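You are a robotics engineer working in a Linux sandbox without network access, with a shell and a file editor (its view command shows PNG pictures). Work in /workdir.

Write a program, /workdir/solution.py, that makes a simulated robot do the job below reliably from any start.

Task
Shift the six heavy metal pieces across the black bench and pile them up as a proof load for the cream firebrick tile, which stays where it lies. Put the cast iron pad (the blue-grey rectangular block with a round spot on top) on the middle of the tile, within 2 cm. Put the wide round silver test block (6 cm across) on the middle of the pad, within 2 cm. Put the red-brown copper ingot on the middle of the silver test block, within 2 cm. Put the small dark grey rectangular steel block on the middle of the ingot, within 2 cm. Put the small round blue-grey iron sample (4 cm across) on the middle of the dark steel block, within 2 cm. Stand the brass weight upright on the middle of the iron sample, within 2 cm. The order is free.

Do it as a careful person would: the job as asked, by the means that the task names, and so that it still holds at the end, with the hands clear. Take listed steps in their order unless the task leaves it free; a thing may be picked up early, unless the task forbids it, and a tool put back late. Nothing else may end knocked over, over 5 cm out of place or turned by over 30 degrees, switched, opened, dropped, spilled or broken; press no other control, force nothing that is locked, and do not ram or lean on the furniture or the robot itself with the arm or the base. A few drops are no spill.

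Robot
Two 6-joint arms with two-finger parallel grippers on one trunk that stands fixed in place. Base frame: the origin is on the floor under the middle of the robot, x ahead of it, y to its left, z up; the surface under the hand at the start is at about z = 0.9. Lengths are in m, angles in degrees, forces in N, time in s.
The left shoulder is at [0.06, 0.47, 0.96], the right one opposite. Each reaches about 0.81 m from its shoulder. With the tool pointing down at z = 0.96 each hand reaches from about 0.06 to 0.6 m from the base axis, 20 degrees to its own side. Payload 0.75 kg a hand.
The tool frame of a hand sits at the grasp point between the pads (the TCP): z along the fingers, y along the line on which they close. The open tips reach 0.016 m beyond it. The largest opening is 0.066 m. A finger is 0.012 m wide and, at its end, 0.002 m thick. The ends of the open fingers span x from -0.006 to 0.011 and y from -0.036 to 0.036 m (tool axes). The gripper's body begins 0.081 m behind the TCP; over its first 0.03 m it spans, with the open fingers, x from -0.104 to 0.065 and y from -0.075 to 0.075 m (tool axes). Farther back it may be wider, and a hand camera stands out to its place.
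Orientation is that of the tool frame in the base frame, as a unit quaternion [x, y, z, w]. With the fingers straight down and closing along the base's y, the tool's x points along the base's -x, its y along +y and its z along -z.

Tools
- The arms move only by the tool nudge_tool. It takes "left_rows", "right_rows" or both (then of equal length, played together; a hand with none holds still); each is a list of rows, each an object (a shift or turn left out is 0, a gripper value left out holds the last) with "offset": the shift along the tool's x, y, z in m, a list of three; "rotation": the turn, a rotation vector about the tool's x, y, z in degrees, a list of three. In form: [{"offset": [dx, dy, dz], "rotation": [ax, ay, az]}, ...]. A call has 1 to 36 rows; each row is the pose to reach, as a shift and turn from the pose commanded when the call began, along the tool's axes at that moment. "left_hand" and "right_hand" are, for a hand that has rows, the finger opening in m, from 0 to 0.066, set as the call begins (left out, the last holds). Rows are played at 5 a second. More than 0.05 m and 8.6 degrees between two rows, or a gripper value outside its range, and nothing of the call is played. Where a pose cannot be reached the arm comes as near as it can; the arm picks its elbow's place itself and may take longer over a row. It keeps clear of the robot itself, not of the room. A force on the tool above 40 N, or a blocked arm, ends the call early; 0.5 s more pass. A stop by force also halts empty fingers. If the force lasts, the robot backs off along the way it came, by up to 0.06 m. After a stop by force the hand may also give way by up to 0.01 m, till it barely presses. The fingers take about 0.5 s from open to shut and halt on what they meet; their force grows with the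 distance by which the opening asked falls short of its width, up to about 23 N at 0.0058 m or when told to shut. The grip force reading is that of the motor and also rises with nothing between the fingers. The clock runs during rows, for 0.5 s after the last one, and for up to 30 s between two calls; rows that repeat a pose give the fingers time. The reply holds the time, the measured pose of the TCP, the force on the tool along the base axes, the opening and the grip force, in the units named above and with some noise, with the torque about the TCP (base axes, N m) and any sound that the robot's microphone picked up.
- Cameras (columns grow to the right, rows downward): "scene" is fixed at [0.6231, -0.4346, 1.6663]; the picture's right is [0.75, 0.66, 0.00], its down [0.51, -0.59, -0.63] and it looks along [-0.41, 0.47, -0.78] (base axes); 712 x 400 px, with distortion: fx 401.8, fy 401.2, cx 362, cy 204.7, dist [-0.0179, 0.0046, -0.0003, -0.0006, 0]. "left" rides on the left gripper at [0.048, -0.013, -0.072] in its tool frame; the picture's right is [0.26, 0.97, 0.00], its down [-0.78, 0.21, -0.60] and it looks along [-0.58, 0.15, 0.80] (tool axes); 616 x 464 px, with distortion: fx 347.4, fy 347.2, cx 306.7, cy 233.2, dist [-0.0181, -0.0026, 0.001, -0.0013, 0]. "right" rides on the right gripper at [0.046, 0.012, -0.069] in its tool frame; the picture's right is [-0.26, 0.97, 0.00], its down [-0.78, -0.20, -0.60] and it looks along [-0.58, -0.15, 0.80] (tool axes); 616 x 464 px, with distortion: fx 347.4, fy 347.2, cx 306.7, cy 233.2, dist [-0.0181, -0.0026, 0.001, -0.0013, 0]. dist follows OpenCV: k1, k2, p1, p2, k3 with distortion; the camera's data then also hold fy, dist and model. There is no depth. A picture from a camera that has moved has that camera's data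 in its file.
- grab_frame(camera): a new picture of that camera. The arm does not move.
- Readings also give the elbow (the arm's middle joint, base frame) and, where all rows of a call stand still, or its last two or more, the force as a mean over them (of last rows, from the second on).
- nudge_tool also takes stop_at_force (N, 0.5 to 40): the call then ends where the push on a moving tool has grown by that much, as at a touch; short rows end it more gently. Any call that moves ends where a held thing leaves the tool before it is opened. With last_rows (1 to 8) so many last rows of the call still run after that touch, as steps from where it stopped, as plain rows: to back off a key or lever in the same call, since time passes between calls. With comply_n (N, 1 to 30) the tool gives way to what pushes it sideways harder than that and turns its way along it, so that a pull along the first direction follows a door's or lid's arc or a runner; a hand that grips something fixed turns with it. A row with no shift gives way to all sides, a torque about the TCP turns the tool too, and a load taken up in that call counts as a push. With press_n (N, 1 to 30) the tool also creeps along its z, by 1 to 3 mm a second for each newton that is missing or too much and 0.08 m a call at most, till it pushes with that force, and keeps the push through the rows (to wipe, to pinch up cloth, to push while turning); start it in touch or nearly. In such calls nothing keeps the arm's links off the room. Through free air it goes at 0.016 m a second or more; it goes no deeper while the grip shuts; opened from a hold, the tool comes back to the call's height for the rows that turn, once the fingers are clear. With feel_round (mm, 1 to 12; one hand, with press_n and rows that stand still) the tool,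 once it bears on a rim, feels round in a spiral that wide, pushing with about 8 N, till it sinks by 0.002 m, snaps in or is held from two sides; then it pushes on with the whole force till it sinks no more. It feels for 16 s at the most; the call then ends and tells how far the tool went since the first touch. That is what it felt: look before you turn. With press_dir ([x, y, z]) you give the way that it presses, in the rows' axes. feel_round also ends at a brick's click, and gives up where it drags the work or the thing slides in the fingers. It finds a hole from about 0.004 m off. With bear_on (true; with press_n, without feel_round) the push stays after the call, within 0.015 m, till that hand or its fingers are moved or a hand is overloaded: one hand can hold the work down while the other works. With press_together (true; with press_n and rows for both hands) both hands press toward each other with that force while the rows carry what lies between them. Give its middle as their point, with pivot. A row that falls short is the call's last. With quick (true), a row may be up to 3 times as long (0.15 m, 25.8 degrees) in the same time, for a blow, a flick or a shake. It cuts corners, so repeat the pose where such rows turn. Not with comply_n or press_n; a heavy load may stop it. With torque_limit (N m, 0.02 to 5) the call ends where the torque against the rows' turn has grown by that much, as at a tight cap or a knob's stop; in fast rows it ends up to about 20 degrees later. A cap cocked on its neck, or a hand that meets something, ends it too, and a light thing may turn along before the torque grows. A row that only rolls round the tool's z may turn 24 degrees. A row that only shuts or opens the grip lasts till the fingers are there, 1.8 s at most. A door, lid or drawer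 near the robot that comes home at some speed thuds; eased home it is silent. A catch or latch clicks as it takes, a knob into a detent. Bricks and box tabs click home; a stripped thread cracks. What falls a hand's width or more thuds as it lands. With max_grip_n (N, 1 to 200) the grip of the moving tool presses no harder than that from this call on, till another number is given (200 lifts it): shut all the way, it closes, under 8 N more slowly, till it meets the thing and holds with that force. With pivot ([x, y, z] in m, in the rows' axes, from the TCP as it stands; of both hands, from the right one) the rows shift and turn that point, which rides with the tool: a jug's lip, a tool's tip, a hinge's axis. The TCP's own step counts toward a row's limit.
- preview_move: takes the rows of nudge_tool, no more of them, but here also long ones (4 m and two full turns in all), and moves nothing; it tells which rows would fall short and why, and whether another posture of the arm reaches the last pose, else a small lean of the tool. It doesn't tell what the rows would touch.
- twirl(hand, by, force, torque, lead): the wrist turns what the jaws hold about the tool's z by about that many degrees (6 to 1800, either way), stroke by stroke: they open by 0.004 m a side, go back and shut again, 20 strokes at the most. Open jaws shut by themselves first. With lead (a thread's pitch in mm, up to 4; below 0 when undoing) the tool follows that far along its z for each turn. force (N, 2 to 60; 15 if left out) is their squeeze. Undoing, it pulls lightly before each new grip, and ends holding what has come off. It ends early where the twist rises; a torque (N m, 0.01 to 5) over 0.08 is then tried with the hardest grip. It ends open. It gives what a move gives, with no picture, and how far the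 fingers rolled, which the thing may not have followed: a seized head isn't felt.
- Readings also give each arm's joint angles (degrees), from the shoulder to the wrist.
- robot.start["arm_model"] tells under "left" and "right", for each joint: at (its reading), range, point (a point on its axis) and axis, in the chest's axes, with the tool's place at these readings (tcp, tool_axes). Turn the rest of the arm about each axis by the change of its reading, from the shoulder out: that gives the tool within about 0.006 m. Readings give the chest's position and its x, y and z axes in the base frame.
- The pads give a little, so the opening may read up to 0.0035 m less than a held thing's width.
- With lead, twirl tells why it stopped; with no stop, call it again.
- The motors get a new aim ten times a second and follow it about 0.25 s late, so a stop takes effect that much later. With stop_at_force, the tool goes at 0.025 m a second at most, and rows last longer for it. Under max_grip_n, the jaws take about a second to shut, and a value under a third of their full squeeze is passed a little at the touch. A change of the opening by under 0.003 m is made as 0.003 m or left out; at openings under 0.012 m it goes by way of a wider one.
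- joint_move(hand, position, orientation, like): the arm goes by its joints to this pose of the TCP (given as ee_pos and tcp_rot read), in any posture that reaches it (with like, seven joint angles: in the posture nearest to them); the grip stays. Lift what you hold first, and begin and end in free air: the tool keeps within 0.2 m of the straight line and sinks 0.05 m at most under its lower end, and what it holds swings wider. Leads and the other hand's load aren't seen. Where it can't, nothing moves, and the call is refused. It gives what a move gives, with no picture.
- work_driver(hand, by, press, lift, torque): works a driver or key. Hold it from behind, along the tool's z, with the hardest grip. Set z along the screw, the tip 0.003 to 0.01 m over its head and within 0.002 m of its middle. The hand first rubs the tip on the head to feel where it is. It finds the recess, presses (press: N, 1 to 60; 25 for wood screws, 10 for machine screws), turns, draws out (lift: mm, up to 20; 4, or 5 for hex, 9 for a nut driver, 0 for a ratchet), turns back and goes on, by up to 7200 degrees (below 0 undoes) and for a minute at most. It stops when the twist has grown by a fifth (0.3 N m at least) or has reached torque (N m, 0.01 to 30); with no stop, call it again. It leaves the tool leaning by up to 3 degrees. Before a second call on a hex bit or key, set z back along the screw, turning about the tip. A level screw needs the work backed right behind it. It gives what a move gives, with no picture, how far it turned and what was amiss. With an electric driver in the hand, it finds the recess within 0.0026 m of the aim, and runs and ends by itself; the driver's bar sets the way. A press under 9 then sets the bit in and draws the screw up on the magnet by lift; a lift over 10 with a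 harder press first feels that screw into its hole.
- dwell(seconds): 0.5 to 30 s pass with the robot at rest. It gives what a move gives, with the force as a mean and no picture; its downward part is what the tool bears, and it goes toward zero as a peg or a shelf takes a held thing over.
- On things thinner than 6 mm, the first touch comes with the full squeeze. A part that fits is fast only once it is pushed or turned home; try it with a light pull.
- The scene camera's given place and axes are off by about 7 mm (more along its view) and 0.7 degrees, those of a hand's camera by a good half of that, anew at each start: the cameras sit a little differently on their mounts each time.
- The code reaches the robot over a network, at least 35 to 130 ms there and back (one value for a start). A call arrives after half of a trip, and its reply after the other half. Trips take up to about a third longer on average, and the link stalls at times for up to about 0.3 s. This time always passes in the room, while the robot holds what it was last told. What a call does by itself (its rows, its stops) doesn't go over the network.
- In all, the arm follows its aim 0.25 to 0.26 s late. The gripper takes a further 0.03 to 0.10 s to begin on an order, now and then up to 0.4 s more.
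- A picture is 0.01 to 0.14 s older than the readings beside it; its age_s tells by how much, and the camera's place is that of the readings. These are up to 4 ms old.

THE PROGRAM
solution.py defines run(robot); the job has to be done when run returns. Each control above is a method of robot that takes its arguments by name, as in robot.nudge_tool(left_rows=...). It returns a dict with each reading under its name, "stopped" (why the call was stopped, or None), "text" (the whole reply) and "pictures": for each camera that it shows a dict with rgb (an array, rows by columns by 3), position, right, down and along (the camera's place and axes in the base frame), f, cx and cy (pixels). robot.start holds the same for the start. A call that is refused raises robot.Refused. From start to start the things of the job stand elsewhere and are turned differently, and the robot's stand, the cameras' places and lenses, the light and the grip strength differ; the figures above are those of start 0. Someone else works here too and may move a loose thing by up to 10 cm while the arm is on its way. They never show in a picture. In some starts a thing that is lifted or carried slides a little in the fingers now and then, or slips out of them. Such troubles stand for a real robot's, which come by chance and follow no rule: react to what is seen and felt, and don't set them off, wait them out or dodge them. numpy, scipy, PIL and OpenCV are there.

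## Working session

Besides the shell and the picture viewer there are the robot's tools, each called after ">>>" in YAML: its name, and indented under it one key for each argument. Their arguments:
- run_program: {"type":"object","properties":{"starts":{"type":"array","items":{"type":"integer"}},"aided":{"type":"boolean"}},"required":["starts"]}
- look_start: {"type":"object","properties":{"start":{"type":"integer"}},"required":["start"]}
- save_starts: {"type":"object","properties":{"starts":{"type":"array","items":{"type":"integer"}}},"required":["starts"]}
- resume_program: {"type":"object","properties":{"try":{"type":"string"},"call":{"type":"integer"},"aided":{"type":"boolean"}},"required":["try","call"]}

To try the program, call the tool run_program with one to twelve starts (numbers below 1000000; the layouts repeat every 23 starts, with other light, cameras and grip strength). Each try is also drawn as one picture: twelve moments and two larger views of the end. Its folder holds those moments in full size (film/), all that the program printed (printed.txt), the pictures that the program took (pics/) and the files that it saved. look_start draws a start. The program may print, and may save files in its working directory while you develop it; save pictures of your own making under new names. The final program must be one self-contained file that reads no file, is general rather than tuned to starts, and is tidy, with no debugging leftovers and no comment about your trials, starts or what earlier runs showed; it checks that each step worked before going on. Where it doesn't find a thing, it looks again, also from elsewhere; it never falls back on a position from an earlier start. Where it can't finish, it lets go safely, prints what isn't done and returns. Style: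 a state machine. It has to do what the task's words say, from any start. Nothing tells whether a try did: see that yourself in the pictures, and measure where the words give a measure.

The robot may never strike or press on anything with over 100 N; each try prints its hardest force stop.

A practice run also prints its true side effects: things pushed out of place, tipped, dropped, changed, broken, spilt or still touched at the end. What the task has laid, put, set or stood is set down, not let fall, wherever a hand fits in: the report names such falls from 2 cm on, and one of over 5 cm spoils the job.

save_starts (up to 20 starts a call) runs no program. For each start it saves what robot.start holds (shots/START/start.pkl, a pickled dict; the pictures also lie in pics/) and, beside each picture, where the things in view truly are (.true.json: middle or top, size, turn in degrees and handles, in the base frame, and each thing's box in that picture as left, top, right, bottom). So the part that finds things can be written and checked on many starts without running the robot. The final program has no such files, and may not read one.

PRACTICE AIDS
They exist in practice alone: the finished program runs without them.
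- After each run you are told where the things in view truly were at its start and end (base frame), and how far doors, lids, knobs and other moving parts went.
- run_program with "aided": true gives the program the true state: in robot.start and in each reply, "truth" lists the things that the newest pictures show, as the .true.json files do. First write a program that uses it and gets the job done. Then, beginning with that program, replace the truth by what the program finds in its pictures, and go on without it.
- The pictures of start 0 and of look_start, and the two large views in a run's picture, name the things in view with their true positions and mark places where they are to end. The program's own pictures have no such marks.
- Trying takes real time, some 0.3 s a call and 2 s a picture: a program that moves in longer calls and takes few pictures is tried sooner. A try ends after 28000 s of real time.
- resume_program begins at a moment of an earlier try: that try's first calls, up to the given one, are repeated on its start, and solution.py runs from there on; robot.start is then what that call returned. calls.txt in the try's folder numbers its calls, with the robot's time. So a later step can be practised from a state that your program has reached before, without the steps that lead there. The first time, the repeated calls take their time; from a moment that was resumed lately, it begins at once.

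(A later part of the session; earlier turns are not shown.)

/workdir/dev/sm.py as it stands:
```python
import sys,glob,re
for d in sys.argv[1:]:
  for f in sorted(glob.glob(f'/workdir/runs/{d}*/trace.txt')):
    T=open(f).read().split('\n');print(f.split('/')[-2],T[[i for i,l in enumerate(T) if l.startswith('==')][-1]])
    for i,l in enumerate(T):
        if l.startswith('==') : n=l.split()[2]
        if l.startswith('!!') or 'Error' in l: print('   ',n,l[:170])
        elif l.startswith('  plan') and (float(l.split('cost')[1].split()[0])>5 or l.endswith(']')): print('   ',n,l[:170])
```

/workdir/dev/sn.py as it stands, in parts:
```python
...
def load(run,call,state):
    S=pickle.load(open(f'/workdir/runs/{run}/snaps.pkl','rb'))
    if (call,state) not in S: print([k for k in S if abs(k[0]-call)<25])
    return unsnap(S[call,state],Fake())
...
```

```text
truly, at the end (base frame, m): cast iron pad middle [0.329, -0.112, 0.942], turned -41.0 degrees; firebrick tile middle [0.328, -0.115, 0.916], turned -40.0 degrees; hardness test block middle [0.329, -0.111, 0.959], turned -100.0 degrees; copper ingot sample middle [0.329, -0.11, 0.978], turned -75.0 degrees; steel block middle [0.329, -0.111, 1.001], turned 151.0 degrees; spark sample middle [0.33, -0.111, 1.023], turned -12.0 degrees; brass weight middle [0.332, -0.108, 1.061], turned -78.0 degrees; specimen dryer power switch middle [0.455, 0.47, 0.943], turned to -0.0 degrees (shut 0.0, open 24.0); ultrasonic bath power switch middle [0.444, 0.597, 0.945], turned to -0.0 degrees (shut 0.0, open 24.0); specimen dryer heat switch middle [0.455, 0.42, 0.943], turned to -0.0 degrees (shut 0.0, open 24.0); bath timer knob middle [0.438, 0.695, 0.943], turned to 0.0 degrees (shut 0.0, open 120.0); dryer fan middle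 [0.55, 0.43, 0.982], turned to 0.0 degrees (shut 0.0, open 360.0); specimen mount middle [0.349, 0.23, 0.91], turned -110.0 degrees
truly, parts that move: metallurgical microscope photo button slides from 0 (shut) to 4 (open) mm: -0 at the start, -0 to -0 on the way, -0 at the end; microscope lamp knob turns from 0 (shut) to 120 (open) degrees: 0 at the start, 0 to 0 on the way, 0 at the end; metallurgical microscope power switch turns from 0 (shut) to 24 (open) degrees: -0 at the start, -0 to -0 on the way, -0 at the end; focus knob turns from 0 (shut) to 270 (open) degrees: 0 at the start, 0 to 0 on the way, 0 at the end; objective turret turns from 0 (shut) to 120 (open) degrees: 0 at the start, 0 to 0 on the way, 0 at the end; specimen dryer heat switch turns from 0 (shut) to 24 (open) degrees: -0 at the start, -0 to -0 on the way, -0 at the end; dishes drawer slides from 0 (shut) to 440 (open) mm: 0 at the start, 0 to 0 on the way, 0 at the end; specimen dryer power switch turns from 0 (shut) to 24 (open) degrees: -0 at the start, -0 to -0 on the way, -0 at the end
The pile is complete.

start 27: the program ran to its end; ended at 378 s after 228 calls; force stops 0; side effects: none; picture: runs/020_start27/film.png
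truly, at the start (base frame, m): cast iron pad middle [0.379, -0.245, 0.91], turned -90.0 degrees; firebrick tile middle [0.355, -0.089, 0.916], turned 27.0 degrees; hardness test block middle [0.336, 0.025, 0.907], turned 75.0 degrees; copper ingot sample middle [0.455, -0.224, 0.911], turned -90.0 degrees; steel block middle [0.308, 0.109, 0.912], turned 6.0 degrees; spark sample middle [0.321, 0.212, 0.909], turned -44.0 degrees; brass weight middle [0.537, -0.108, 0.929], turned -118.0 degrees; metallurgical microscope power switch middle [0.385, 0.1, 0.941], turned to -0.0 degrees (shut 0.0, open 24.0); metallurgical microscope photo button middle [0.384, 0.148, 0.946], slid to -0.0 (shut 0.0, open 0.004); microscope lamp knob middle [0.379, 0.21, 0.94], turned to 0.0 degrees (shut 0.0, open 120.0); focus knob middle [0.46, 0.06, 0.948], turned to 0.0 degrees (shut 0.0, open 270.0); specimen mount middle [0.354, 0.28, 0.91], turned -110.0 degrees; objective turret middle [0.617, 0.158, 1.017], turned to 0.0 degrees (shut 0.0, open 120.0); dishes drawer middle [0.515, 0.12, 0.764], slid to 0.0 (shut 0.0, open 0.44)
truly, at the end (base frame, m): cast iron pad middle [0.355, -0.089, 0.942], turned -153.0 degrees; firebrick tile middle [0.355, -0.089, 0.916], turned 27.0 degrees; hardness test block middle [0.355, -0.088, 0.959], turned 71.0 degrees; copper ingot sample middle [0.355, -0.086, 0.978], turned -89.0 degrees; steel block middle [0.356, -0.087, 1.001], turned -60.0 degrees; spark sample middle [0.357, -0.087, 1.023], turned -59.0 degrees; brass weight middle [0.358, -0.086, 1.061], turned -103.0 degrees; specimen dryer power switch middle [0.455, 0.52, 0.943], turned to -0.0 degrees (shut 0.0, open 24.0); specimen dryer heat switch middle [0.455, 0.47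, 0.943], turned to -0.0 degrees (shut 0.0, open 24.0); ultrasonic bath power switch middle [0.444, 0.647, 0.945], turned to -0.0 degrees (shut 0.0, open 24.0); specimen mount middle [0.354, 0.28, 0.91], turned -110.0 degrees; dryer fan middle [0.55, 0.48, 0.982], turned to 0.0 degrees (shut 0.0, open 360.0)
truly, parts that move: metallurgical microscope power switch turns from 0 (shut) to 24 (open) degrees: -0 at the start, -0 to -0 on the way, -0 at the end; metallurgical microscope photo button slides from 0 (shut) to 4 (open) mm: -0 at the start, -0 to -0 on the way, -0 at the end; microscope lamp knob turns from 0 (shut) to 120 (open) degrees: 0 at the start, 0 to 0 on the way, 0 at the end; focus knob turns from 0 (shut) to 270 (open) degrees: 0 at the start, 0 to 0 on the way, 0 at the end; objective turret turns from 0 (shut) to 120 (open) degrees: 0 at the start, 0 to 0 on the way, 0 at the end; dishes drawer slides from 0 (shut) to 440 (open) mm: 0 at the start, 0 to 0 on the way, 0 at the end; specimen dryer heat switch turns from 0 (shut) to 24 (open) degrees: -0 at the start, -0 to -0 on the way, -0 at the end; specimen dryer power switch turns from 0 (shut) to 24 (open) degrees: -0 at the start, -0 to -0 on the way, -0 at the end
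The pile is complete.

start 28: the program ran to its end; ended at 453 s after 246 calls; force stops 0; side effects: none; picture: runs/020_start28/film.png
truly, at the start (base frame, m): cast iron pad middle [0.389, -0.239, 0.91], turned -90.0 degrees; firebrick tile middle [0.406, -0.114, 0.916], turned -97.0 degrees; hardness test block middle [0.394, 0.002, 0.907], turned -179.0 degrees; copper ingot sample middle [0.521, -0.193, 0.911], turned -90.0 degrees; steel block middle [0.353, 0.11, 0.912], turned -80.0 degrees; spark sample middle [0.386, 0.194, 0.909], turned 76.0 degrees; brass weight middle [0.605, -0.156, 0.929], turned 139.0 degrees; microscope lamp knob middle [0.429, 0.11, 0.94], turned to 0.0 degrees (shut 0.0, open 120.0); metallurgical microscope photo button middle [0.435, 0.048, 0.946], slid to -0.0 (shut 0.0, open 0.004); metallurgical microscope power switch middle [0.435, 0.0, 0.941], turned to -0.0 degrees (shut 0.0, open 24.0); specimen mount middle [0.37, 0.258, 0.91], turned -110.0 degrees; focus knob middle [0.51, -0.04, 0.948], turned to 0.0 degrees (shut 0.0, open 270.0); objective turret middle [0.667, 0.058, 1.017], turned to 0.0 degrees (shut 0.0, open 120.0)
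truly, at the end (base frame, m): cast iron pad middle [0.405, -0.115, 0.942], turned -97.0 degrees; firebrick tile middle [0.406, -0.114, 0.916], turned -97.0 degrees; hardness test block middle [0.407, -0.114, 0.959], turned 174.0 degrees; copper ingot sample middle [0.408, -0.112, 0.978], turned -75.0 degrees; steel block middle [0.408, -0.113, 1.001], turned -75.0 degrees; spark sample middle [0.409, -0.112, 1.023], turned 91.0 degrees; brass weight middle [0.409, -0.111, 1.061], turned 168.0 degrees; specimen mount middle [0.37, 0.258, 0.91], turned -110.0 degrees
truly, parts that move: microscope lamp knob turns from 0 (shut) to 120 (open) degrees: 0 at the start, 0 to 0 on the way, 0 at the end; metallurgical microscope photo button slides from 0 (shut) to 4 (open) mm: -0 at the start, -0 to -0 on the way, -0 at the end; metallurgical microscope power switch turns from 0 (shut) to 24 (open) degrees: -0 at the start, -0 to -0 on the way, -0 at the end; focus knob turns from 0 (shut) to 270 (open) degrees: 0 at the start, 0 to 0 on the way, 0 at the end; objective turret turns from 0 (shut) to 120 (open) degrees: 0 at the start, 0 to 0 on the way, 0 at the end; specimen dryer heat switch turns from 0 (shut) to 24 (open) degrees: -0 at the start, -0 to -0 on the way, -0 at the end; specimen dryer power switch turns from 0 (shut) to 24 (open) degrees: -0 at the start, -0 to -0 on the way, -0 at the end; ultrasonic bath power switch turns from 0 (shut) to 24 (open) degrees: -0 at the start, -0 to -0 on the way, -0 at the end
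The pile is complete.

start 29: the program ran to its end; ended at 458 s after 243 calls; force stops 0; side effects: none; picture: runs/020_start29/film.png
truly, at the start (base frame, m): cast iron pad middle [0.43, -0.242, 0.91], turned -90.0 degrees; firebrick tile middle [0.375, -0.117, 0.916], turned -71.0 degrees; hardness test block middle [0.398, 0.003, 0.907], turned 95.0 degrees; copper ingot sample middle [0.525, -0.229, 0.911], turned -90.0 degrees; steel block middle [0.391, 0.094, 0.912], turned 87.0 degrees; spark sample middle [0.356, 0.178, 0.909], turned 79.0 degrees; brass weight middle [0.604, -0.173, 0.929], turned -48.0 degrees; metallurgical microscope photo button middle [0.434, 0.098, 0.946], slid to -0.0 (shut 0.0, open 0.004); metallurgical microscope power switch middle [0.435, 0.05, 0.941], turned to -0.0 degrees (shut 0.0, open 24.0); microscope lamp knob middle [0.429, 0.16, 0.94], turned to 0.0 degrees (shut 0.0, open 120.0); focus knob middle [0.51, 0.01, 0.948], turned to 0.0 degrees (shut 0.0, open 270.0); specimen mount middle [0.37, 0.253, 0.91], turned -110.0 degrees; objective turret middle [0.667, 0.108, 1.017], turned to 0.0 degrees (shut 0.0, open 120.0); dishes drawer middle [0.565, 0.07, 0.764], slid to 0.0 (shut 0.0, open 0.44)
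truly, at the end (base frame, m): cast iron pad middle [0.375, -0.116, 0.942], turned -71.0 degrees; firebrick tile middle [0.375, -0.117, 0.916], turned -71.0 degrees; hardness test block middle [0.377, -0.115, 0.959], turned 99.0 degrees; copper ingot sample middle [0.378, -0.114, 0.978], turned -75.0 degrees; steel block middle [0.378, -0.113, 1.001], turned 106.0 degrees; spark sample middle [0.378, -0.112, 1.023], turned 64.0 degrees; brass weight middle [0.377, -0.11, 1.061], turned -18.0 degrees; specimen mount middle [0.37, 0.253, 0.91], turned -110.0 degrees; dryer fan middle [0.6, 0.43, 0.982], turned to 0.0 degrees (shut 0.0, open 360.0); microscope lamp knob middle [0.429, 0.16, 0.94], turned to 0.0 degrees (shut 0.0, open 120.0)
truly, parts that move: metallurgical microscope photo button slides from 0 (shut) to 4 (open) mm: -0 at the start, -0 to -0 on the way, -0 at the end; metallurgical microscope power switch turns from 0 (shut) to 24 (open) degrees: -0 at the start, -0 to -0 on the way, -0 at the end; microscope lamp knob turns from 0 (shut) to 120 (open) degrees: 0 at the start, 0 to 0 on the way, 0 at the end; focus knob turns from 0 (shut) to 270 (open) degrees: 0 at the start, 0 to 0 on the way, 0 at the end; objective turret turns from 0 (shut) to 120 (open) degrees: 0 at the start, 0 to 0 on the way, 0 at the end; dishes drawer slides from 0 (shut) to 440 (open) mm: 0 at the start, 0 to 0 on the way, 0 at the end; specimen dryer heat switch turns from 0 (shut) to 24 (open) degrees: -0 at the start, -0 to -0 on the way, -0 at the end; specimen dryer power switch turns from 0 (shut) to 24 (open) degrees: -0 at the start, -0 to -0 on the way, -0 at the end
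The pile is complete.

start 30: the program ran to its end; ended at 493 s after 269 calls; force stops 0; side effects: none; picture: runs/020_start30/film.png
truly, at the start (base frame, m): cast iron pad middle [0.385, -0.269, 0.91], turned -90.0 degrees; firebrick tile middle [0.327, -0.068, 0.916], turned -16.0 degrees; hardness test block middle [0.34, 0.092, 0.907], turned 13.0 degrees; copper ingot sample middle [0.571, -0.206, 0.911], turned -90.0 degrees; steel block middle [0.293, 0.182, 0.912], turned -56.0 degrees; spark sample middle [0.297, 0.26, 0.909], turned 45.0 degrees; brass weight middle [0.449, -0.062, 0.929], turned -24.0 degrees; metallurgical microscope photo button middle [0.384, 0.098, 0.946], slid to -0.0 (shut 0.0, open 0.004); microscope lamp knob middle [0.379, 0.16, 0.94], turned to 0.0 degrees (shut 0.0, open 120.0); metallurgical microscope power switch middle [0.385, 0.05, 0.941], turned to -0.0 degrees (shut 0.0, open 24.0); focus knob middle [0.46, 0.01, 0.948], turned to 0.0 degrees (shut 0.0, open 270.0); specimen mount middle [0.32, 0.334, 0.91], turned -110.0 degrees; objective turret middle [0.617, 0.108, 1.017], turned to 0.0 degrees (shut 0.0, open 120.0); dishes drawer middle [0.515, 0.07, 0.764], slid to 0.0 (shut 0.0, open 0.44); specimen dryer power switch middle [0.455, 0.47, 0.943], turned to -0.0 degrees (shut 0.0, open 24.0)
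truly, at the end (base frame, m): cast iron pad middle [0.327, -0.067, 0.942], turned -1.0 degrees; firebrick tile middle [0.327, -0.068, 0.916], turned -16.0 degrees; hardness test block middle [0.328, -0.068, 0.959], turned -33.0 degrees; copper ingot sample middle [0.328, -0.068, 0.978], turned -75.0 degrees; steel block middle [0.331, -0.069, 1.001], turned -60.0 degrees; spark sample middle [0.332, -0.068, 1.023], turned 14.0 degrees; brass weight middle [0.331, -0.066, 1.061], turned -9.0 degrees; specimen dryer power switch middle [0.455, 0.47, 0.943], turned to -0.0 degrees (shut 0.0, open 24.0); specimen mount middle [0.32, 0.334, 0.91], turned -110.0 degrees; ultrasonic bath power switch middle [0.444, 0.597, 0.945], turned to -0.0 degrees (shut 0.0, open 24.0); bath timer knob middle [0.438, 0.695, 0.943], turned to 0.0 degrees (shut 0.0, open 120.0); microscope lamp knob middle [0.379, 0.16, 0.94], turned to 0.0 degrees (shut 0.0, open 120.0)
truly, parts that move: metallurgical microscope photo button slides from 0 (shut) to 4 (open) mm: -0 at the start, -0 to -0 on the way, -0 at the end; microscope lamp knob turns from 0 (shut) to 120 (open) degrees: 0 at the start, 0 to 0 on the way, 0 at the end; metallurgical microscope power switch turns from 0 (shut) to 24 (open) degrees: -0 at the start, -0 to -0 on the way, -0 at the end; focus knob turns from 0 (shut) to 270 (open) degrees: 0 at the start, 0 to 0 on the way, 0 at the end; objective turret turns from 0 (shut) to 120 (open) degrees: 0 at the start, 0 to 0 on the way, 0 at the end; dishes drawer slides from 0 (shut) to 440 (open) mm: 0 at the start, 0 to 0 on the way, 0 at the end; specimen dryer power switch turns from 0 (shut) to 24 (open) degrees: -0 at the start, -0 to -0 on the way, -0 at the end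; specimen dryer heat switch turns from 0 (shut) to 24 (open) degrees: -0 at the start, -0 to -0 on the way, -0 at the end
The steel block lies elsewhere than planned.
The pile is complete.

start 31: the program ran to its end; ended at 430 s after 232 calls; force stops 0; side effects: none; picture: runs/020_start31/film.png
truly, at the start (base frame, m): cast iron pad middle [0.382, -0.327, 0.91], turned -90.0 degrees; firebrick tile middle [0.316, -0.194, 0.916], turned 166.0 degrees; hardness test block middle [0.293, -0.015, 0.907], turned -175.0 degrees; copper ingot sample middle [0.46, -0.263, 0.911], turned -90.0 degrees; steel block middle [0.289, 0.11, 0.912], turned -177.0 degrees; spark sample middle [0.36, 0.1, 0.909], turned -90.0 degrees; brass weight middle [0.436, -0.174, 0.929], turned -34.0 degrees; specimen dryer power switch middle [0.455, 0.42, 0.943], turned to -0.0 degrees (shut 0.0, open 24.0); ultrasonic bath power switch middle [0.444, 0.547, 0.945], turned to -0.0 degrees (shut 0.0, open 24.0); specimen dryer heat switch middle [0.455, 0.37, 0.943], turned to -0.0 degrees (shut 0.0, open 24.0); ultrasonic bath start button middle [0.444, 0.588, 0.952], slid to -0.0 (shut 0.0, open 0.004); dryer fan middle [0.55, 0.38, 0.982], turned to 0.0 degrees (shut 0.0, open 360.0); bath timer knob middle [0.438, 0.645, 0.943], turned to 0.0 degrees (shut 0.0, open 120.0); focus knob middle [0.46, -0.04, 0.948], turned to 0.0 degrees (shut 0.0, open 270.0); metallurgical microscope power switch middle [0.385, 0.0, 0.941], turned to -0.0 degrees (shut 0.0, open 24.0); specimen mount middle [0.365, 0.18, 0.91], turned -110.0 degrees
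truly, at the end (base frame, m): cast iron pad middle [0.316, -0.191, 0.942], turned -14.0 degrees; firebrick tile middle [0.316, -0.194, 0.916], turned 166.0 degrees; hardness test block middle [0.315, -0.19, 0.959], turned 170.0 degrees; copper ingot sample middle [0.317, -0.187, 0.978], turned -75.0 degrees; steel block middle [0.318, -0.186, 1.001], turned 105.0 degrees; spark sample middle [0.319, -0.185, 1.023], turned -120.0 degrees; brass weight middle [0.318, -0.185, 1.061], turned -19.0 degrees; ultrasonic bath power switch middle [0.444, 0.547, 0.945], turned to -0.0 degrees (shut 0.0, open 24.0); ultrasonic bath start button middle [0.444, 0.588, 0.952], slid to -0.0 (shut 0.0, open 0.004); specimen dryer power switch middle [0.455, 0.42, 0.943], turned to -0.0 degrees (shut 0.0, open 24.0); bath timer knob middle [0.438, 0.645, 0.943], turned to 0.0 degrees (shut 0.0, open 120.0); specimen dryer heat switch middle [0.455, 0.37, 0.943], turned to -0.0 degrees (shut 0.0, open 24.0); dryer fan middle [0.55, 0.38, 0.982], turned to 0.0 degrees (shut 0.0, open 360.0); specimen mount middle [0.365, 0.18, 0.91], turned -110.0 degrees
truly, parts that move: specimen dryer power switch turns from 0 (shut) to 24 (open) degrees: -0 at the start, -0 to -0 on the way, -0 at the end; ultrasonic bath power switch turns from 0 (shut) to 24 (open) degrees: -0 at the start, -0 to -0 on the way, -0 at the end; specimen dryer heat switch turns from 0 (shut) to 24 (open) degrees: -0 at the start, -0 to -0 on the way, -0 at the end; ultrasonic bath start button slides from 0 (shut) to 4 (open) mm: -0 at the start, -0 to -0 on the way, -0 at the end; dryer fan turns from 0 (shut) to 360 (open) degrees: 0 at the start, 0 to 0 on the way, 0 at the end; bath timer knob turns from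 0 (shut) to 120 (open) degrees: 0 at the start, 0 to 0 on the way, 0 at the end; focus knob turns from 0 (shut) to 270 (open) degrees: 0 at the start, 0 to 0 on the way, 0 at the end; metallurgical microscope power switch turns from 0 (shut) to 24 (open) degrees: -0 at the start, -0 to -0 on the way, -0 at the end
The pile is complete.

start 32: the program ran to its end; ended at 338 s after 200 calls; force stops 0; side effects: none; picture: runs/020_start32/film.png
truly, at the start (base frame, m): cast iron pad middle [0.344, -0.229, 0.91], turned -90.0 degrees; firebrick tile middle [0.33, -0.105, 0.916], turned 176.0 degrees; hardness test block middle [0.314, 0.038, 0.907], turned 67.0 degrees; copper ingot sample middle [0.422, -0.205, 0.911], turned -90.0 degrees; steel block middle [0.3, 0.203, 0.912], turned 159.0 degrees; spark sample middle [0.295, 0.13, 0.909], turned -73.0 degrees; brass weight middle [0.523, -0.115, 0.929], turned 131.0 degrees; metallurgical microscope photo button middle [0.384, 0.148, 0.946], slid to -0.0 (shut 0.0, open 0.004); metallurgical microscope power switch middle [0.385, 0.1, 0.941], turned to -0.0 degrees (shut 0.0, open 24.0); microscope lamp knob middle [0.379, 0.21, 0.94], turned to 0.0 degrees (shut 0.0, open 120.0); focus knob middle [0.46, 0.06, 0.948], turned to 0.0 degrees (shut 0.0, open 270.0); specimen mount middle [0.36, 0.28, 0.91], turned -110.0 degrees; objective turret middle [0.617, 0.158, 1.017], turned to 0.0 degrees (shut 0.0, open 120.0); dishes drawer middle [0.515, 0.12, 0.764], slid to 0.0 (shut 0.0, open 0.44); specimen dryer heat switch middle [0.455, 0.47, 0.943], turned to -0.0 degrees (shut 0.0, open 24.0)
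truly, at the end (base frame, m): cast iron pad middle [0.33, -0.105, 0.942], turned -4.0 degrees; firebrick tile middle [0.33, -0.105, 0.916], turned 176.0 degrees; hardness test block middle [0.331, -0.104, 0.959], turned 64.0 degrees; copper ingot sample middle [0.33, -0.103, 0.978], turned -76.0 degrees; steel block middle [0.332, -0.103, 1.001], turned 119.0 degrees; spark sample middle [0.333, -0.101, 1.023], turned -88.0 degrees; brass weight middle [0.333, -0.101, 1.061], turned 146.0 degrees; specimen dryer power switch middle [0.455, 0.52, 0.943], turned to -0.0 degrees (shut 0.0, open 24.0); specimen dryer heat switch middle [0.455, 0.47, 0.943], turned to -0.0 degrees (shut 0.0, open 24.0); ultrasonic bath power switch middle [0.444, 0.647, 0.945], turned to -0.0 degrees (shut 0.0, open 24.0); dryer fan middle [0.55, 0.48, 0.982], turned to 0.0 degrees (shut 0.0, open 360.0)
truly, parts that move: metallurgical microscope photo button slides from 0 (shut) to 4 (open) mm: -0 at the start, -0 to -0 on the way, -0 at the end; metallurgical microscope power switch turns from 0 (shut) to 24 (open) degrees: -0 at the start, -0 to -0 on the way, -0 at the end; microscope lamp knob turns from 0 (shut) to 120 (open) degrees: 0 at the start, 0 to 0 on the way, 0 at the end; focus knob turns from 0 (shut) to 270 (open) degrees: 0 at the start, 0 to 0 on the way, 0 at the end; objective turret turns from 0 (shut) to 120 (open) degrees: 0 at the start, 0 to 0 on the way, 0 at the end; dishes drawer slides from 0 (shut) to 440 (open) mm: 0 at the start, 0 to 0 on the way, 0 at the end; specimen dryer heat switch turns from 0 (shut) to 24 (open) degrees: -0 at the start, -0 to -0 on the way, -0 at the end; specimen dryer power switch turns from 0 (shut) to 24 (open) degrees: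 -0 at the start, -0 to -0 on the way, -0 at the end
The pile is complete.

start 33: the program ran to its end; ended at 477 s after 259 calls; force stops 0; side effects: none; picture: runs/020_start33/film.png
truly, at the start (base frame, m): cast iron pad middle [0.417, -0.308, 0.91], turned -90.0 degrees; firebrick tile middle [0.407, -0.096, 0.916], turned 157.0 degrees; hardness test block middle [0.345, 0.008, 0.907], turned 86.0 degrees; copper ingot sample middle [0.565, -0.262, 0.911], turned -90.0 degrees; steel block middle [0.396, 0.078, 0.912], turned 22.0 degrees; spark sample middle [0.358, 0.164, 0.909], turned 151.0 degrees; brass weight middle [0.544, -0.123, 0.929], turned 7.0 degrees; metallurgical microscope photo button middle [0.435, 0.048, 0.946], slid to -0.0 (shut 0.0, open 0.004); microscope lamp knob middle [0.429, 0.11, 0.94], turned to 0.0 degrees (shut 0.0, open 120.0); metallurgical microscope power switch middle [0.435, 0.0, 0.941], turned to -0.0 degrees (shut 0.0, open 24.0); focus knob middle [0.51, -0.04, 0.948], turned to 0.0 degrees (shut 0.0, open 270.0); specimen mount middle [0.37, 0.259, 0.91], turned -110.0 degrees; objective turret middle [0.667, 0.058, 1.017], turned to 0.0 degrees (shut 0.0, open 120.0); specimen dryer heat switch middle [0.505, 0.37, 0.943], turned to -0.0 degrees (shut 0.0, open 24.0); dishes drawer middle [0.565, 0.02, 0.764], slid to 0.0 (shut 0.0, open 0.44)
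truly, at the end (base frame, m): cast iron pad middle [0.407, -0.095, 0.942], turned 6.0 degrees; firebrick tile middle [0.407, -0.096, 0.916], turned 157.0 degrees; hardness test block middle [0.408, -0.096, 0.959], turned 78.0 degrees; copper ingot sample middle [0.411, -0.097, 0.978], turned -74.0 degrees; steel block middle [0.411, -0.098, 1.001], turned 106.0 degrees; spark sample middle [0.412, -0.098, 1.023], turned 122.0 degrees; brass weight middle [0.409, -0.097, 1.061], turned 22.0 degrees; ultrasonic bath power switch middle [0.494, 0.547, 0.945], turned to -0.0 degrees (shut 0.0, open 24.0); bath timer knob middle [0.488, 0.645, 0.943], turned to 0.0 degrees (shut 0.0, open 120.0); specimen mount middle [0.37, 0.259, 0.91], turned -110.0 degrees
truly, parts that move: metallurgical microscope photo button slides from 0 (shut) to 4 (open) mm: -0 at the start, -0 to -0 on the way, -0 at the end; microscope lamp knob turns from 0 (shut) to 120 (open) degrees: 0 at the start, 0 to 0 on the way, 0 at the end; metallurgical microscope power switch turns from 0 (shut) to 24 (open) degrees: -0 at the start, -0 to -0 on the way, -0 at the end; focus knob turns from 0 (shut) to 270 (open) degrees: 0 at the start, 0 to 0 on the way, 0 at the end; objective turret turns from 0 (shut) to 120 (open) degrees: 0 at the start, 0 to 0 on the way, 0 at the end; specimen dryer heat switch turns from 0 (shut) to 24 (open) degrees: -0 at the start, -0 to -0 on the way, -0 at the end; dishes drawer slides from 0 (shut) to 440 (open) mm: 0 at the start, 0 to 0 on the way, 0 at the end; specimen dryer power switch turns from 0 (shut) to 24 (open) degrees: -0 at the start, -0 to -0 on the way, -0 at the end
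The pile is complete.

start 34: the program ran to its end; ended at 555 s after 291 calls; force stops 0; side effects: none; picture: runs/020_start34/film.png
truly, at the start (base frame, m): cast iron pad middle [0.386, -0.288, 0.91], turned -90.0 degrees; firebrick tile middle [0.391, -0.136, 0.916], turned 78.0 degrees; hardness test block middle [0.35, -0.001, 0.907], turned 155.0 degrees; copper ingot sample middle [0.444, -0.325, 0.911], turned -90.0 degrees; steel block middle [0.41, 0.155, 0.912], turned -82.0 degrees; spark sample middle [0.342, 0.17, 0.909], turned -161.0 degrees; brass weight middle [0.479, -0.118, 0.929], turned -78.0 degrees; metallurgical microscope photo button middle [0.434, 0.048, 0.946], slid to -0.0 (shut 0.0, open 0.004); metallurgical microscope power switch middle [0.435, 0.0, 0.941], turned to -0.0 degrees (shut 0.0, open 24.0); microscope lamp knob middle [0.429, 0.11, 0.94], turned to 0.0 degrees (shut 0.0, open 120.0); specimen mount middle [0.37, 0.241, 0.91], turned -110.0 degrees; focus knob middle [0.51, -0.04, 0.948], turned to 0.0 degrees (shut 0.0, open 270.0); objective turret middle [0.667, 0.058, 1.017], turned to 0.0 degrees (shut 0.0, open 120.0); specimen dryer heat switch middle [0.505, 0.37, 0.943], turned to -0.0 degrees (shut 0.0, open 24.0); dishes drawer middle [0.565, 0.02, 0.764], slid to 0.0 (shut 0.0, open 0.44)
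truly, at the end (base frame, m): cast iron pad middle [0.391, -0.136, 0.942], turned -102.0 degrees; firebrick tile middle [0.391, -0.136, 0.916], turned 78.0 degrees; hardness test block middle [0.39, -0.135, 0.959], turned 143.0 degrees; copper ingot sample middle [0.391, -0.134, 0.978], turned -105.0 degrees; steel block middle [0.391, -0.133, 1.001], turned -105.0 degrees; spark sample middle [0.393, -0.133, 1.023], turned 155.0 degrees; brass weight middle [0.392, -0.132, 1.061], turned -78.0 degrees; ultrasonic bath power switch middle [0.494, 0.547, 0.945], turned to -0.0 degrees (shut 0.0, open 24.0); specimen dryer power switch middle [0.505, 0.42, 0.943], turned to -0.0 degrees (shut 0.0, open 24.0); bath timer knob middle [0.488, 0.645, 0.943], turned to 0.0 degrees (shut 0.0, open 120.0); specimen dryer heat switch middle [0.505, 0.37, 0.943], turned to -0.0 degrees (shut 0.0, open 24.0); specimen mount middle [0.37, 0.241, 0.91], turned -110.0 degrees
truly, parts that move: metallurgical microscope photo button slides from 0 (shut) to 4 (open) mm: -0 at the start, -0 to -0 on the way, -0 at the end; metallurgical microscope power switch turns from 0 (shut) to 24 (open) degrees: -0 at the start, -0 to -0 on the way, -0 at the end; microscope lamp knob turns from 0 (shut) to 120 (open) degrees: 0 at the start, 0 to 0 on the way, 0 at the end; focus knob turns from 0 (shut) to 270 (open) degrees: 0 at the start, 0 to 0 on the way, 0 at the end; objective turret turns from 0 (shut) to 120 (open) degrees: 0 at the start, 0 to 0 on the way, 0 at the end; specimen dryer heat switch turns from 0 (shut) to 24 (open) degrees: -0 at the start, -0 to -0 on the way, -0 at the end; dishes drawer slides from 0 (shut) to 440 (open) mm: 0 at the start, 0 to 0 on the way,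 0 at the end; specimen dryer power switch turns from 0 (shut) to 24 (open) degrees: -0 at the start, -0 to -0 on the way, -0 at the end
The cast iron pad lies elsewhere than planned.
The pile is complete.
```

```bash
cd /workdir && cp -r src /tmp/src_020 && python dev/sm.py 020 | head -60; cat dev/ld.py; python - <<'E'
import pickle
for r in('011_start3','011_start8'):
    S=pickle.load(open(f'/workdir/runs/{r}/snaps.pkl','rb'));print(r,[k for k in S if k[0]>125])
    L=pickle.load(open(f'/workdir/runs/{r}/log.pkl','rb'));print([(i,e[1]['camera'][0]) for i,e in enumerate(L) if e[0]=='grab_frame' and i>130])
E
```

```text
020_start23 == finish #250 t=439
    #51 !! The cast iron pad lies elsewhere than planned.
    #59 !! The cast iron pad lies elsewhere than planned.
    #70 !! A move has ended early: stopped in row 9 (right hand): the held thing left the tool; the commanded pose is now the measured one
    #172   plan iron sample left cost 0.2 yaw -180 tilt -10 imb 0.0 open 60 stroke [ 0.  0. 30.] to [325.7 107.6]
020_start24 == finish #224 t=410
    #146   plan iron sample left cost 2.1 yaw 150 tilt -30 imb 0.0 open 60 stroke [ 0.  0. 30.] to [321.3  43.1]
020_start25 == finish #261 t=493
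    #78 !! The silver test block does not show where it is expected.
    #132   plan steel block left cost 5.9 yaw 7 tilt 40 imb 0.0 open 66 stroke [-25.   -2.9  30. ] to [321.7  33.5]
    #179   plan iron sample left cost 1.0 yaw 165 tilt -20 imb 0.0 open 60 stroke [ 0.  0. 30.] to [320.9  12.7]
020_start26 == finish #260 t=502
    #128   plan steel block left cost 1.1 yaw 179 tilt -20 imb 1.4 open 54 stroke [ -0. -80.   0.] to [334.4   9.6]
    #173   plan iron sample left cost 0.6 yaw -180 tilt -10 imb 0.0 open 60 stroke [ 0.  0. 30.] to [317.2  63.2]
020_start27 == finish #228 t=374
    #150   plan iron sample left cost 0.3 yaw -180 tilt -10 imb 0.0 open 60 stroke [ 0.  0. 30.] to [316.9  53.8]
020_start28 == finish #245 t=445
    #77   plan silver test block right cost 7.4 yaw 45 tilt 30 imb 0.0 open 66 stroke [-12.2 -12.2  30. ] to cast iron pad
    #124   plan steel block left cost 1.1 yaw -169 tilt -20 imb 0.0 open 66 stroke [ 0.  0. 30.] to [371.7  36.4]
    #145   plan steel block right cost 5.5 yaw -0 tilt 50 imb 0.0 open 66 stroke [-35.8   0.3  30. ] to copper ingot
    #169   plan iron sample left cost 2.1 yaw -60 tilt 30 imb 0.0 open 60 stroke [ 0.  0. 30.] to [371.1  15.4]
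020_start29 == finish #243 t=454
    #122   plan steel block left cost 1.2 yaw -2 tilt 30 imb 1.4 open 66 stroke [ -0. -80.   0.] to [385.9  12.4]
    #161   plan iron sample left cost 1.0 yaw -180 tilt -20 imb 0.0 open 60 stroke [ 0.  0. 30.] to [363.8  33.9]
020_start30 == finish #268 t=486
    #81   plan silver test block left cost 6.7 yaw -180 tilt -30 imb 0.0 open 66 stroke [ 0.  0. 30.] to cast iron pad
    #107   plan copper ingot right cost 5.2 yaw 91 tilt 50 imb 0.0 open 54 stroke [ 0.  0. 30.] to silver test block
    #134 !! The steel block lies elsewhere than planned.
    #140   plan steel block left cost 1.0 yaw -55 tilt 20 imb 0.0 open 54 stroke [ 0.  0. 30.] to [316.   37.4]
    #188   plan iron sample left cost 0.2 yaw -165 tilt -10 imb 0.0 open 60 stroke [ 0.  0. 30.] to [315.3 106.6]
020_start31 == finish #232 t=423
    #121   plan steel block left cost 1.9 yaw -178 tilt -30 imb 0.0 open 54 stroke [ 0.  0. 30.] to [323.6 -38.6]
    #169   plan iron sample left cost 4.6 yaw -165 tilt -40 imb 0.0 open 60 stroke [-56.6 -56.6   0. ] to [308.2  39.1]
020_start32 == finish #200 t=333
020_start33 == finish #259 t=470
    #135   plan steel block right cost 1.7 yaw 22 tilt 50 imb 1.4 open 54 stroke [-31.8 -31.8   0. ] to [369.3  47.3]
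    #173   plan iron sample left cost 1.0 yaw -180 tilt -20 imb 0.0 open 60 stroke [ 0.  0. 30.] to [374.   56.8]
020_start34 == finish #290 t=549
    #51   plan cast iron pad right cost 8.0 yaw -90 tilt -0 imb 0.0 open 58 stroke [ 0.  0. 30.] to firebrick tile
    #51 !! The cast iron pad lies elsewhere than planned.
    #137   plan steel block left cost 6.2 yaw 8 tilt 40 imb 4.6 open 66 stroke [-15.6  15.6   0. ] to [399.3 168. ]
    #149   plan steel block left cost 3.8 yaw -172 tilt -20 imb 1.4 open 66 stroke [ 0.  0. 30.] to [375.6   4.7]
    #202   plan iron sample left cost 1.1 yaw -165 tilt -20 imb 0.0 open 60 stroke [ 0.  0. 30.] to [374.6  34.1]
import pickle,time,sys,glob,json
for f in sorted(glob.glob('/workdir/src/[0-9]*.py')): exec(compile(open(f).read(),f,'exec'))
np.set_printoptions(suppress=True,precision=4,linewidth=200)
TN={'cast iron pad':PAD,'firebrick tile':TILE,'hardness test block':TEST_BLOCK,'copper ingot sample':INGOT,'steel block':STEEL,'spark sample':SAMPLE,'brass weight':WEIGHT,'specimen mount':MOUNT}
def rd(r,h): return pose(r[h+'_ee_pos'],Rotation.from_quat(r[h+'_tcp_rot']).as_matrix())
def truth(s):
    th={}
    for c in('scene','left','right'):
        for t in json.load(open(f'/workdir/shots/{s}/pics/000_{c}.true.json'))['things']: th[t['name']]=t
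    return th
011_start3 [(131, 'grip'), (132, 'lift'), (133, 'recover'), (135, 'choose'), (135, 'search'), (140, 'choose'), (140, 'approach'), (152, 'grip'), (153, 'lift'), (154, 'recover'), (156, 'choose'), (156, 'search'), (162, 'recover')]
[(131, 'r'), (140, 'r'), (145, 'r'), (147, 'r'), (152, 'r'), (161, 'r'), (166, 'r'), (171, 'r'), (176, 'r'), (184, 'r'), (188, 'r'), (190, 'r'), (193, 'r'), (195, 'r'), (197, 'r'), (200, 'r'), (206, 'r'), (210, 'l'), (214, 'l'), (219, 'r'), (221, 'r'), (225, 'r'), (232, 'r'), (237, 'r'), (239, 'r'), (241, 'r'), (243, 'r'), (246, 'r'), (251, 'l'), (258, 'l'), (262, 'r'), (264, 'r'), (266, 'r')]
011_start8 [(131, 'grip'), (132, 'lift'), (135, 'carry'), (136, 'recover'), (138, 'choose'), (138, 'search'), (144, 'choose'), (144, 'approach')]
[(131, 'r'), (135, 'r'), (140, 'r'), (144, 'r'), (148, 'r'), (151, 'r'), (155, 'r'), (159, 'r'), (162, 'r'), (166, 'r'), (169, 'r'), (172, 'r'), (176, 'r'), (181, 'r'), (186, 'r'), (191, 'r'), (196, 'r'), (201, 'r'), (206, 'r'), (211, 'r'), (216, 'r'), (221, 'r'), (226, 'r'), (231, 'r'), (236, 'r'), (241, 'r'), (246, 'r'), (251, 'r'), (256, 'r'), (261, 'r'), (266, 'r'), (271, 'r'), (276, 'r'), (281, 'r'), (286, 'r'), (291, 'r'), (296, 'r'), (301, 'r'), (306, 'r')]
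```

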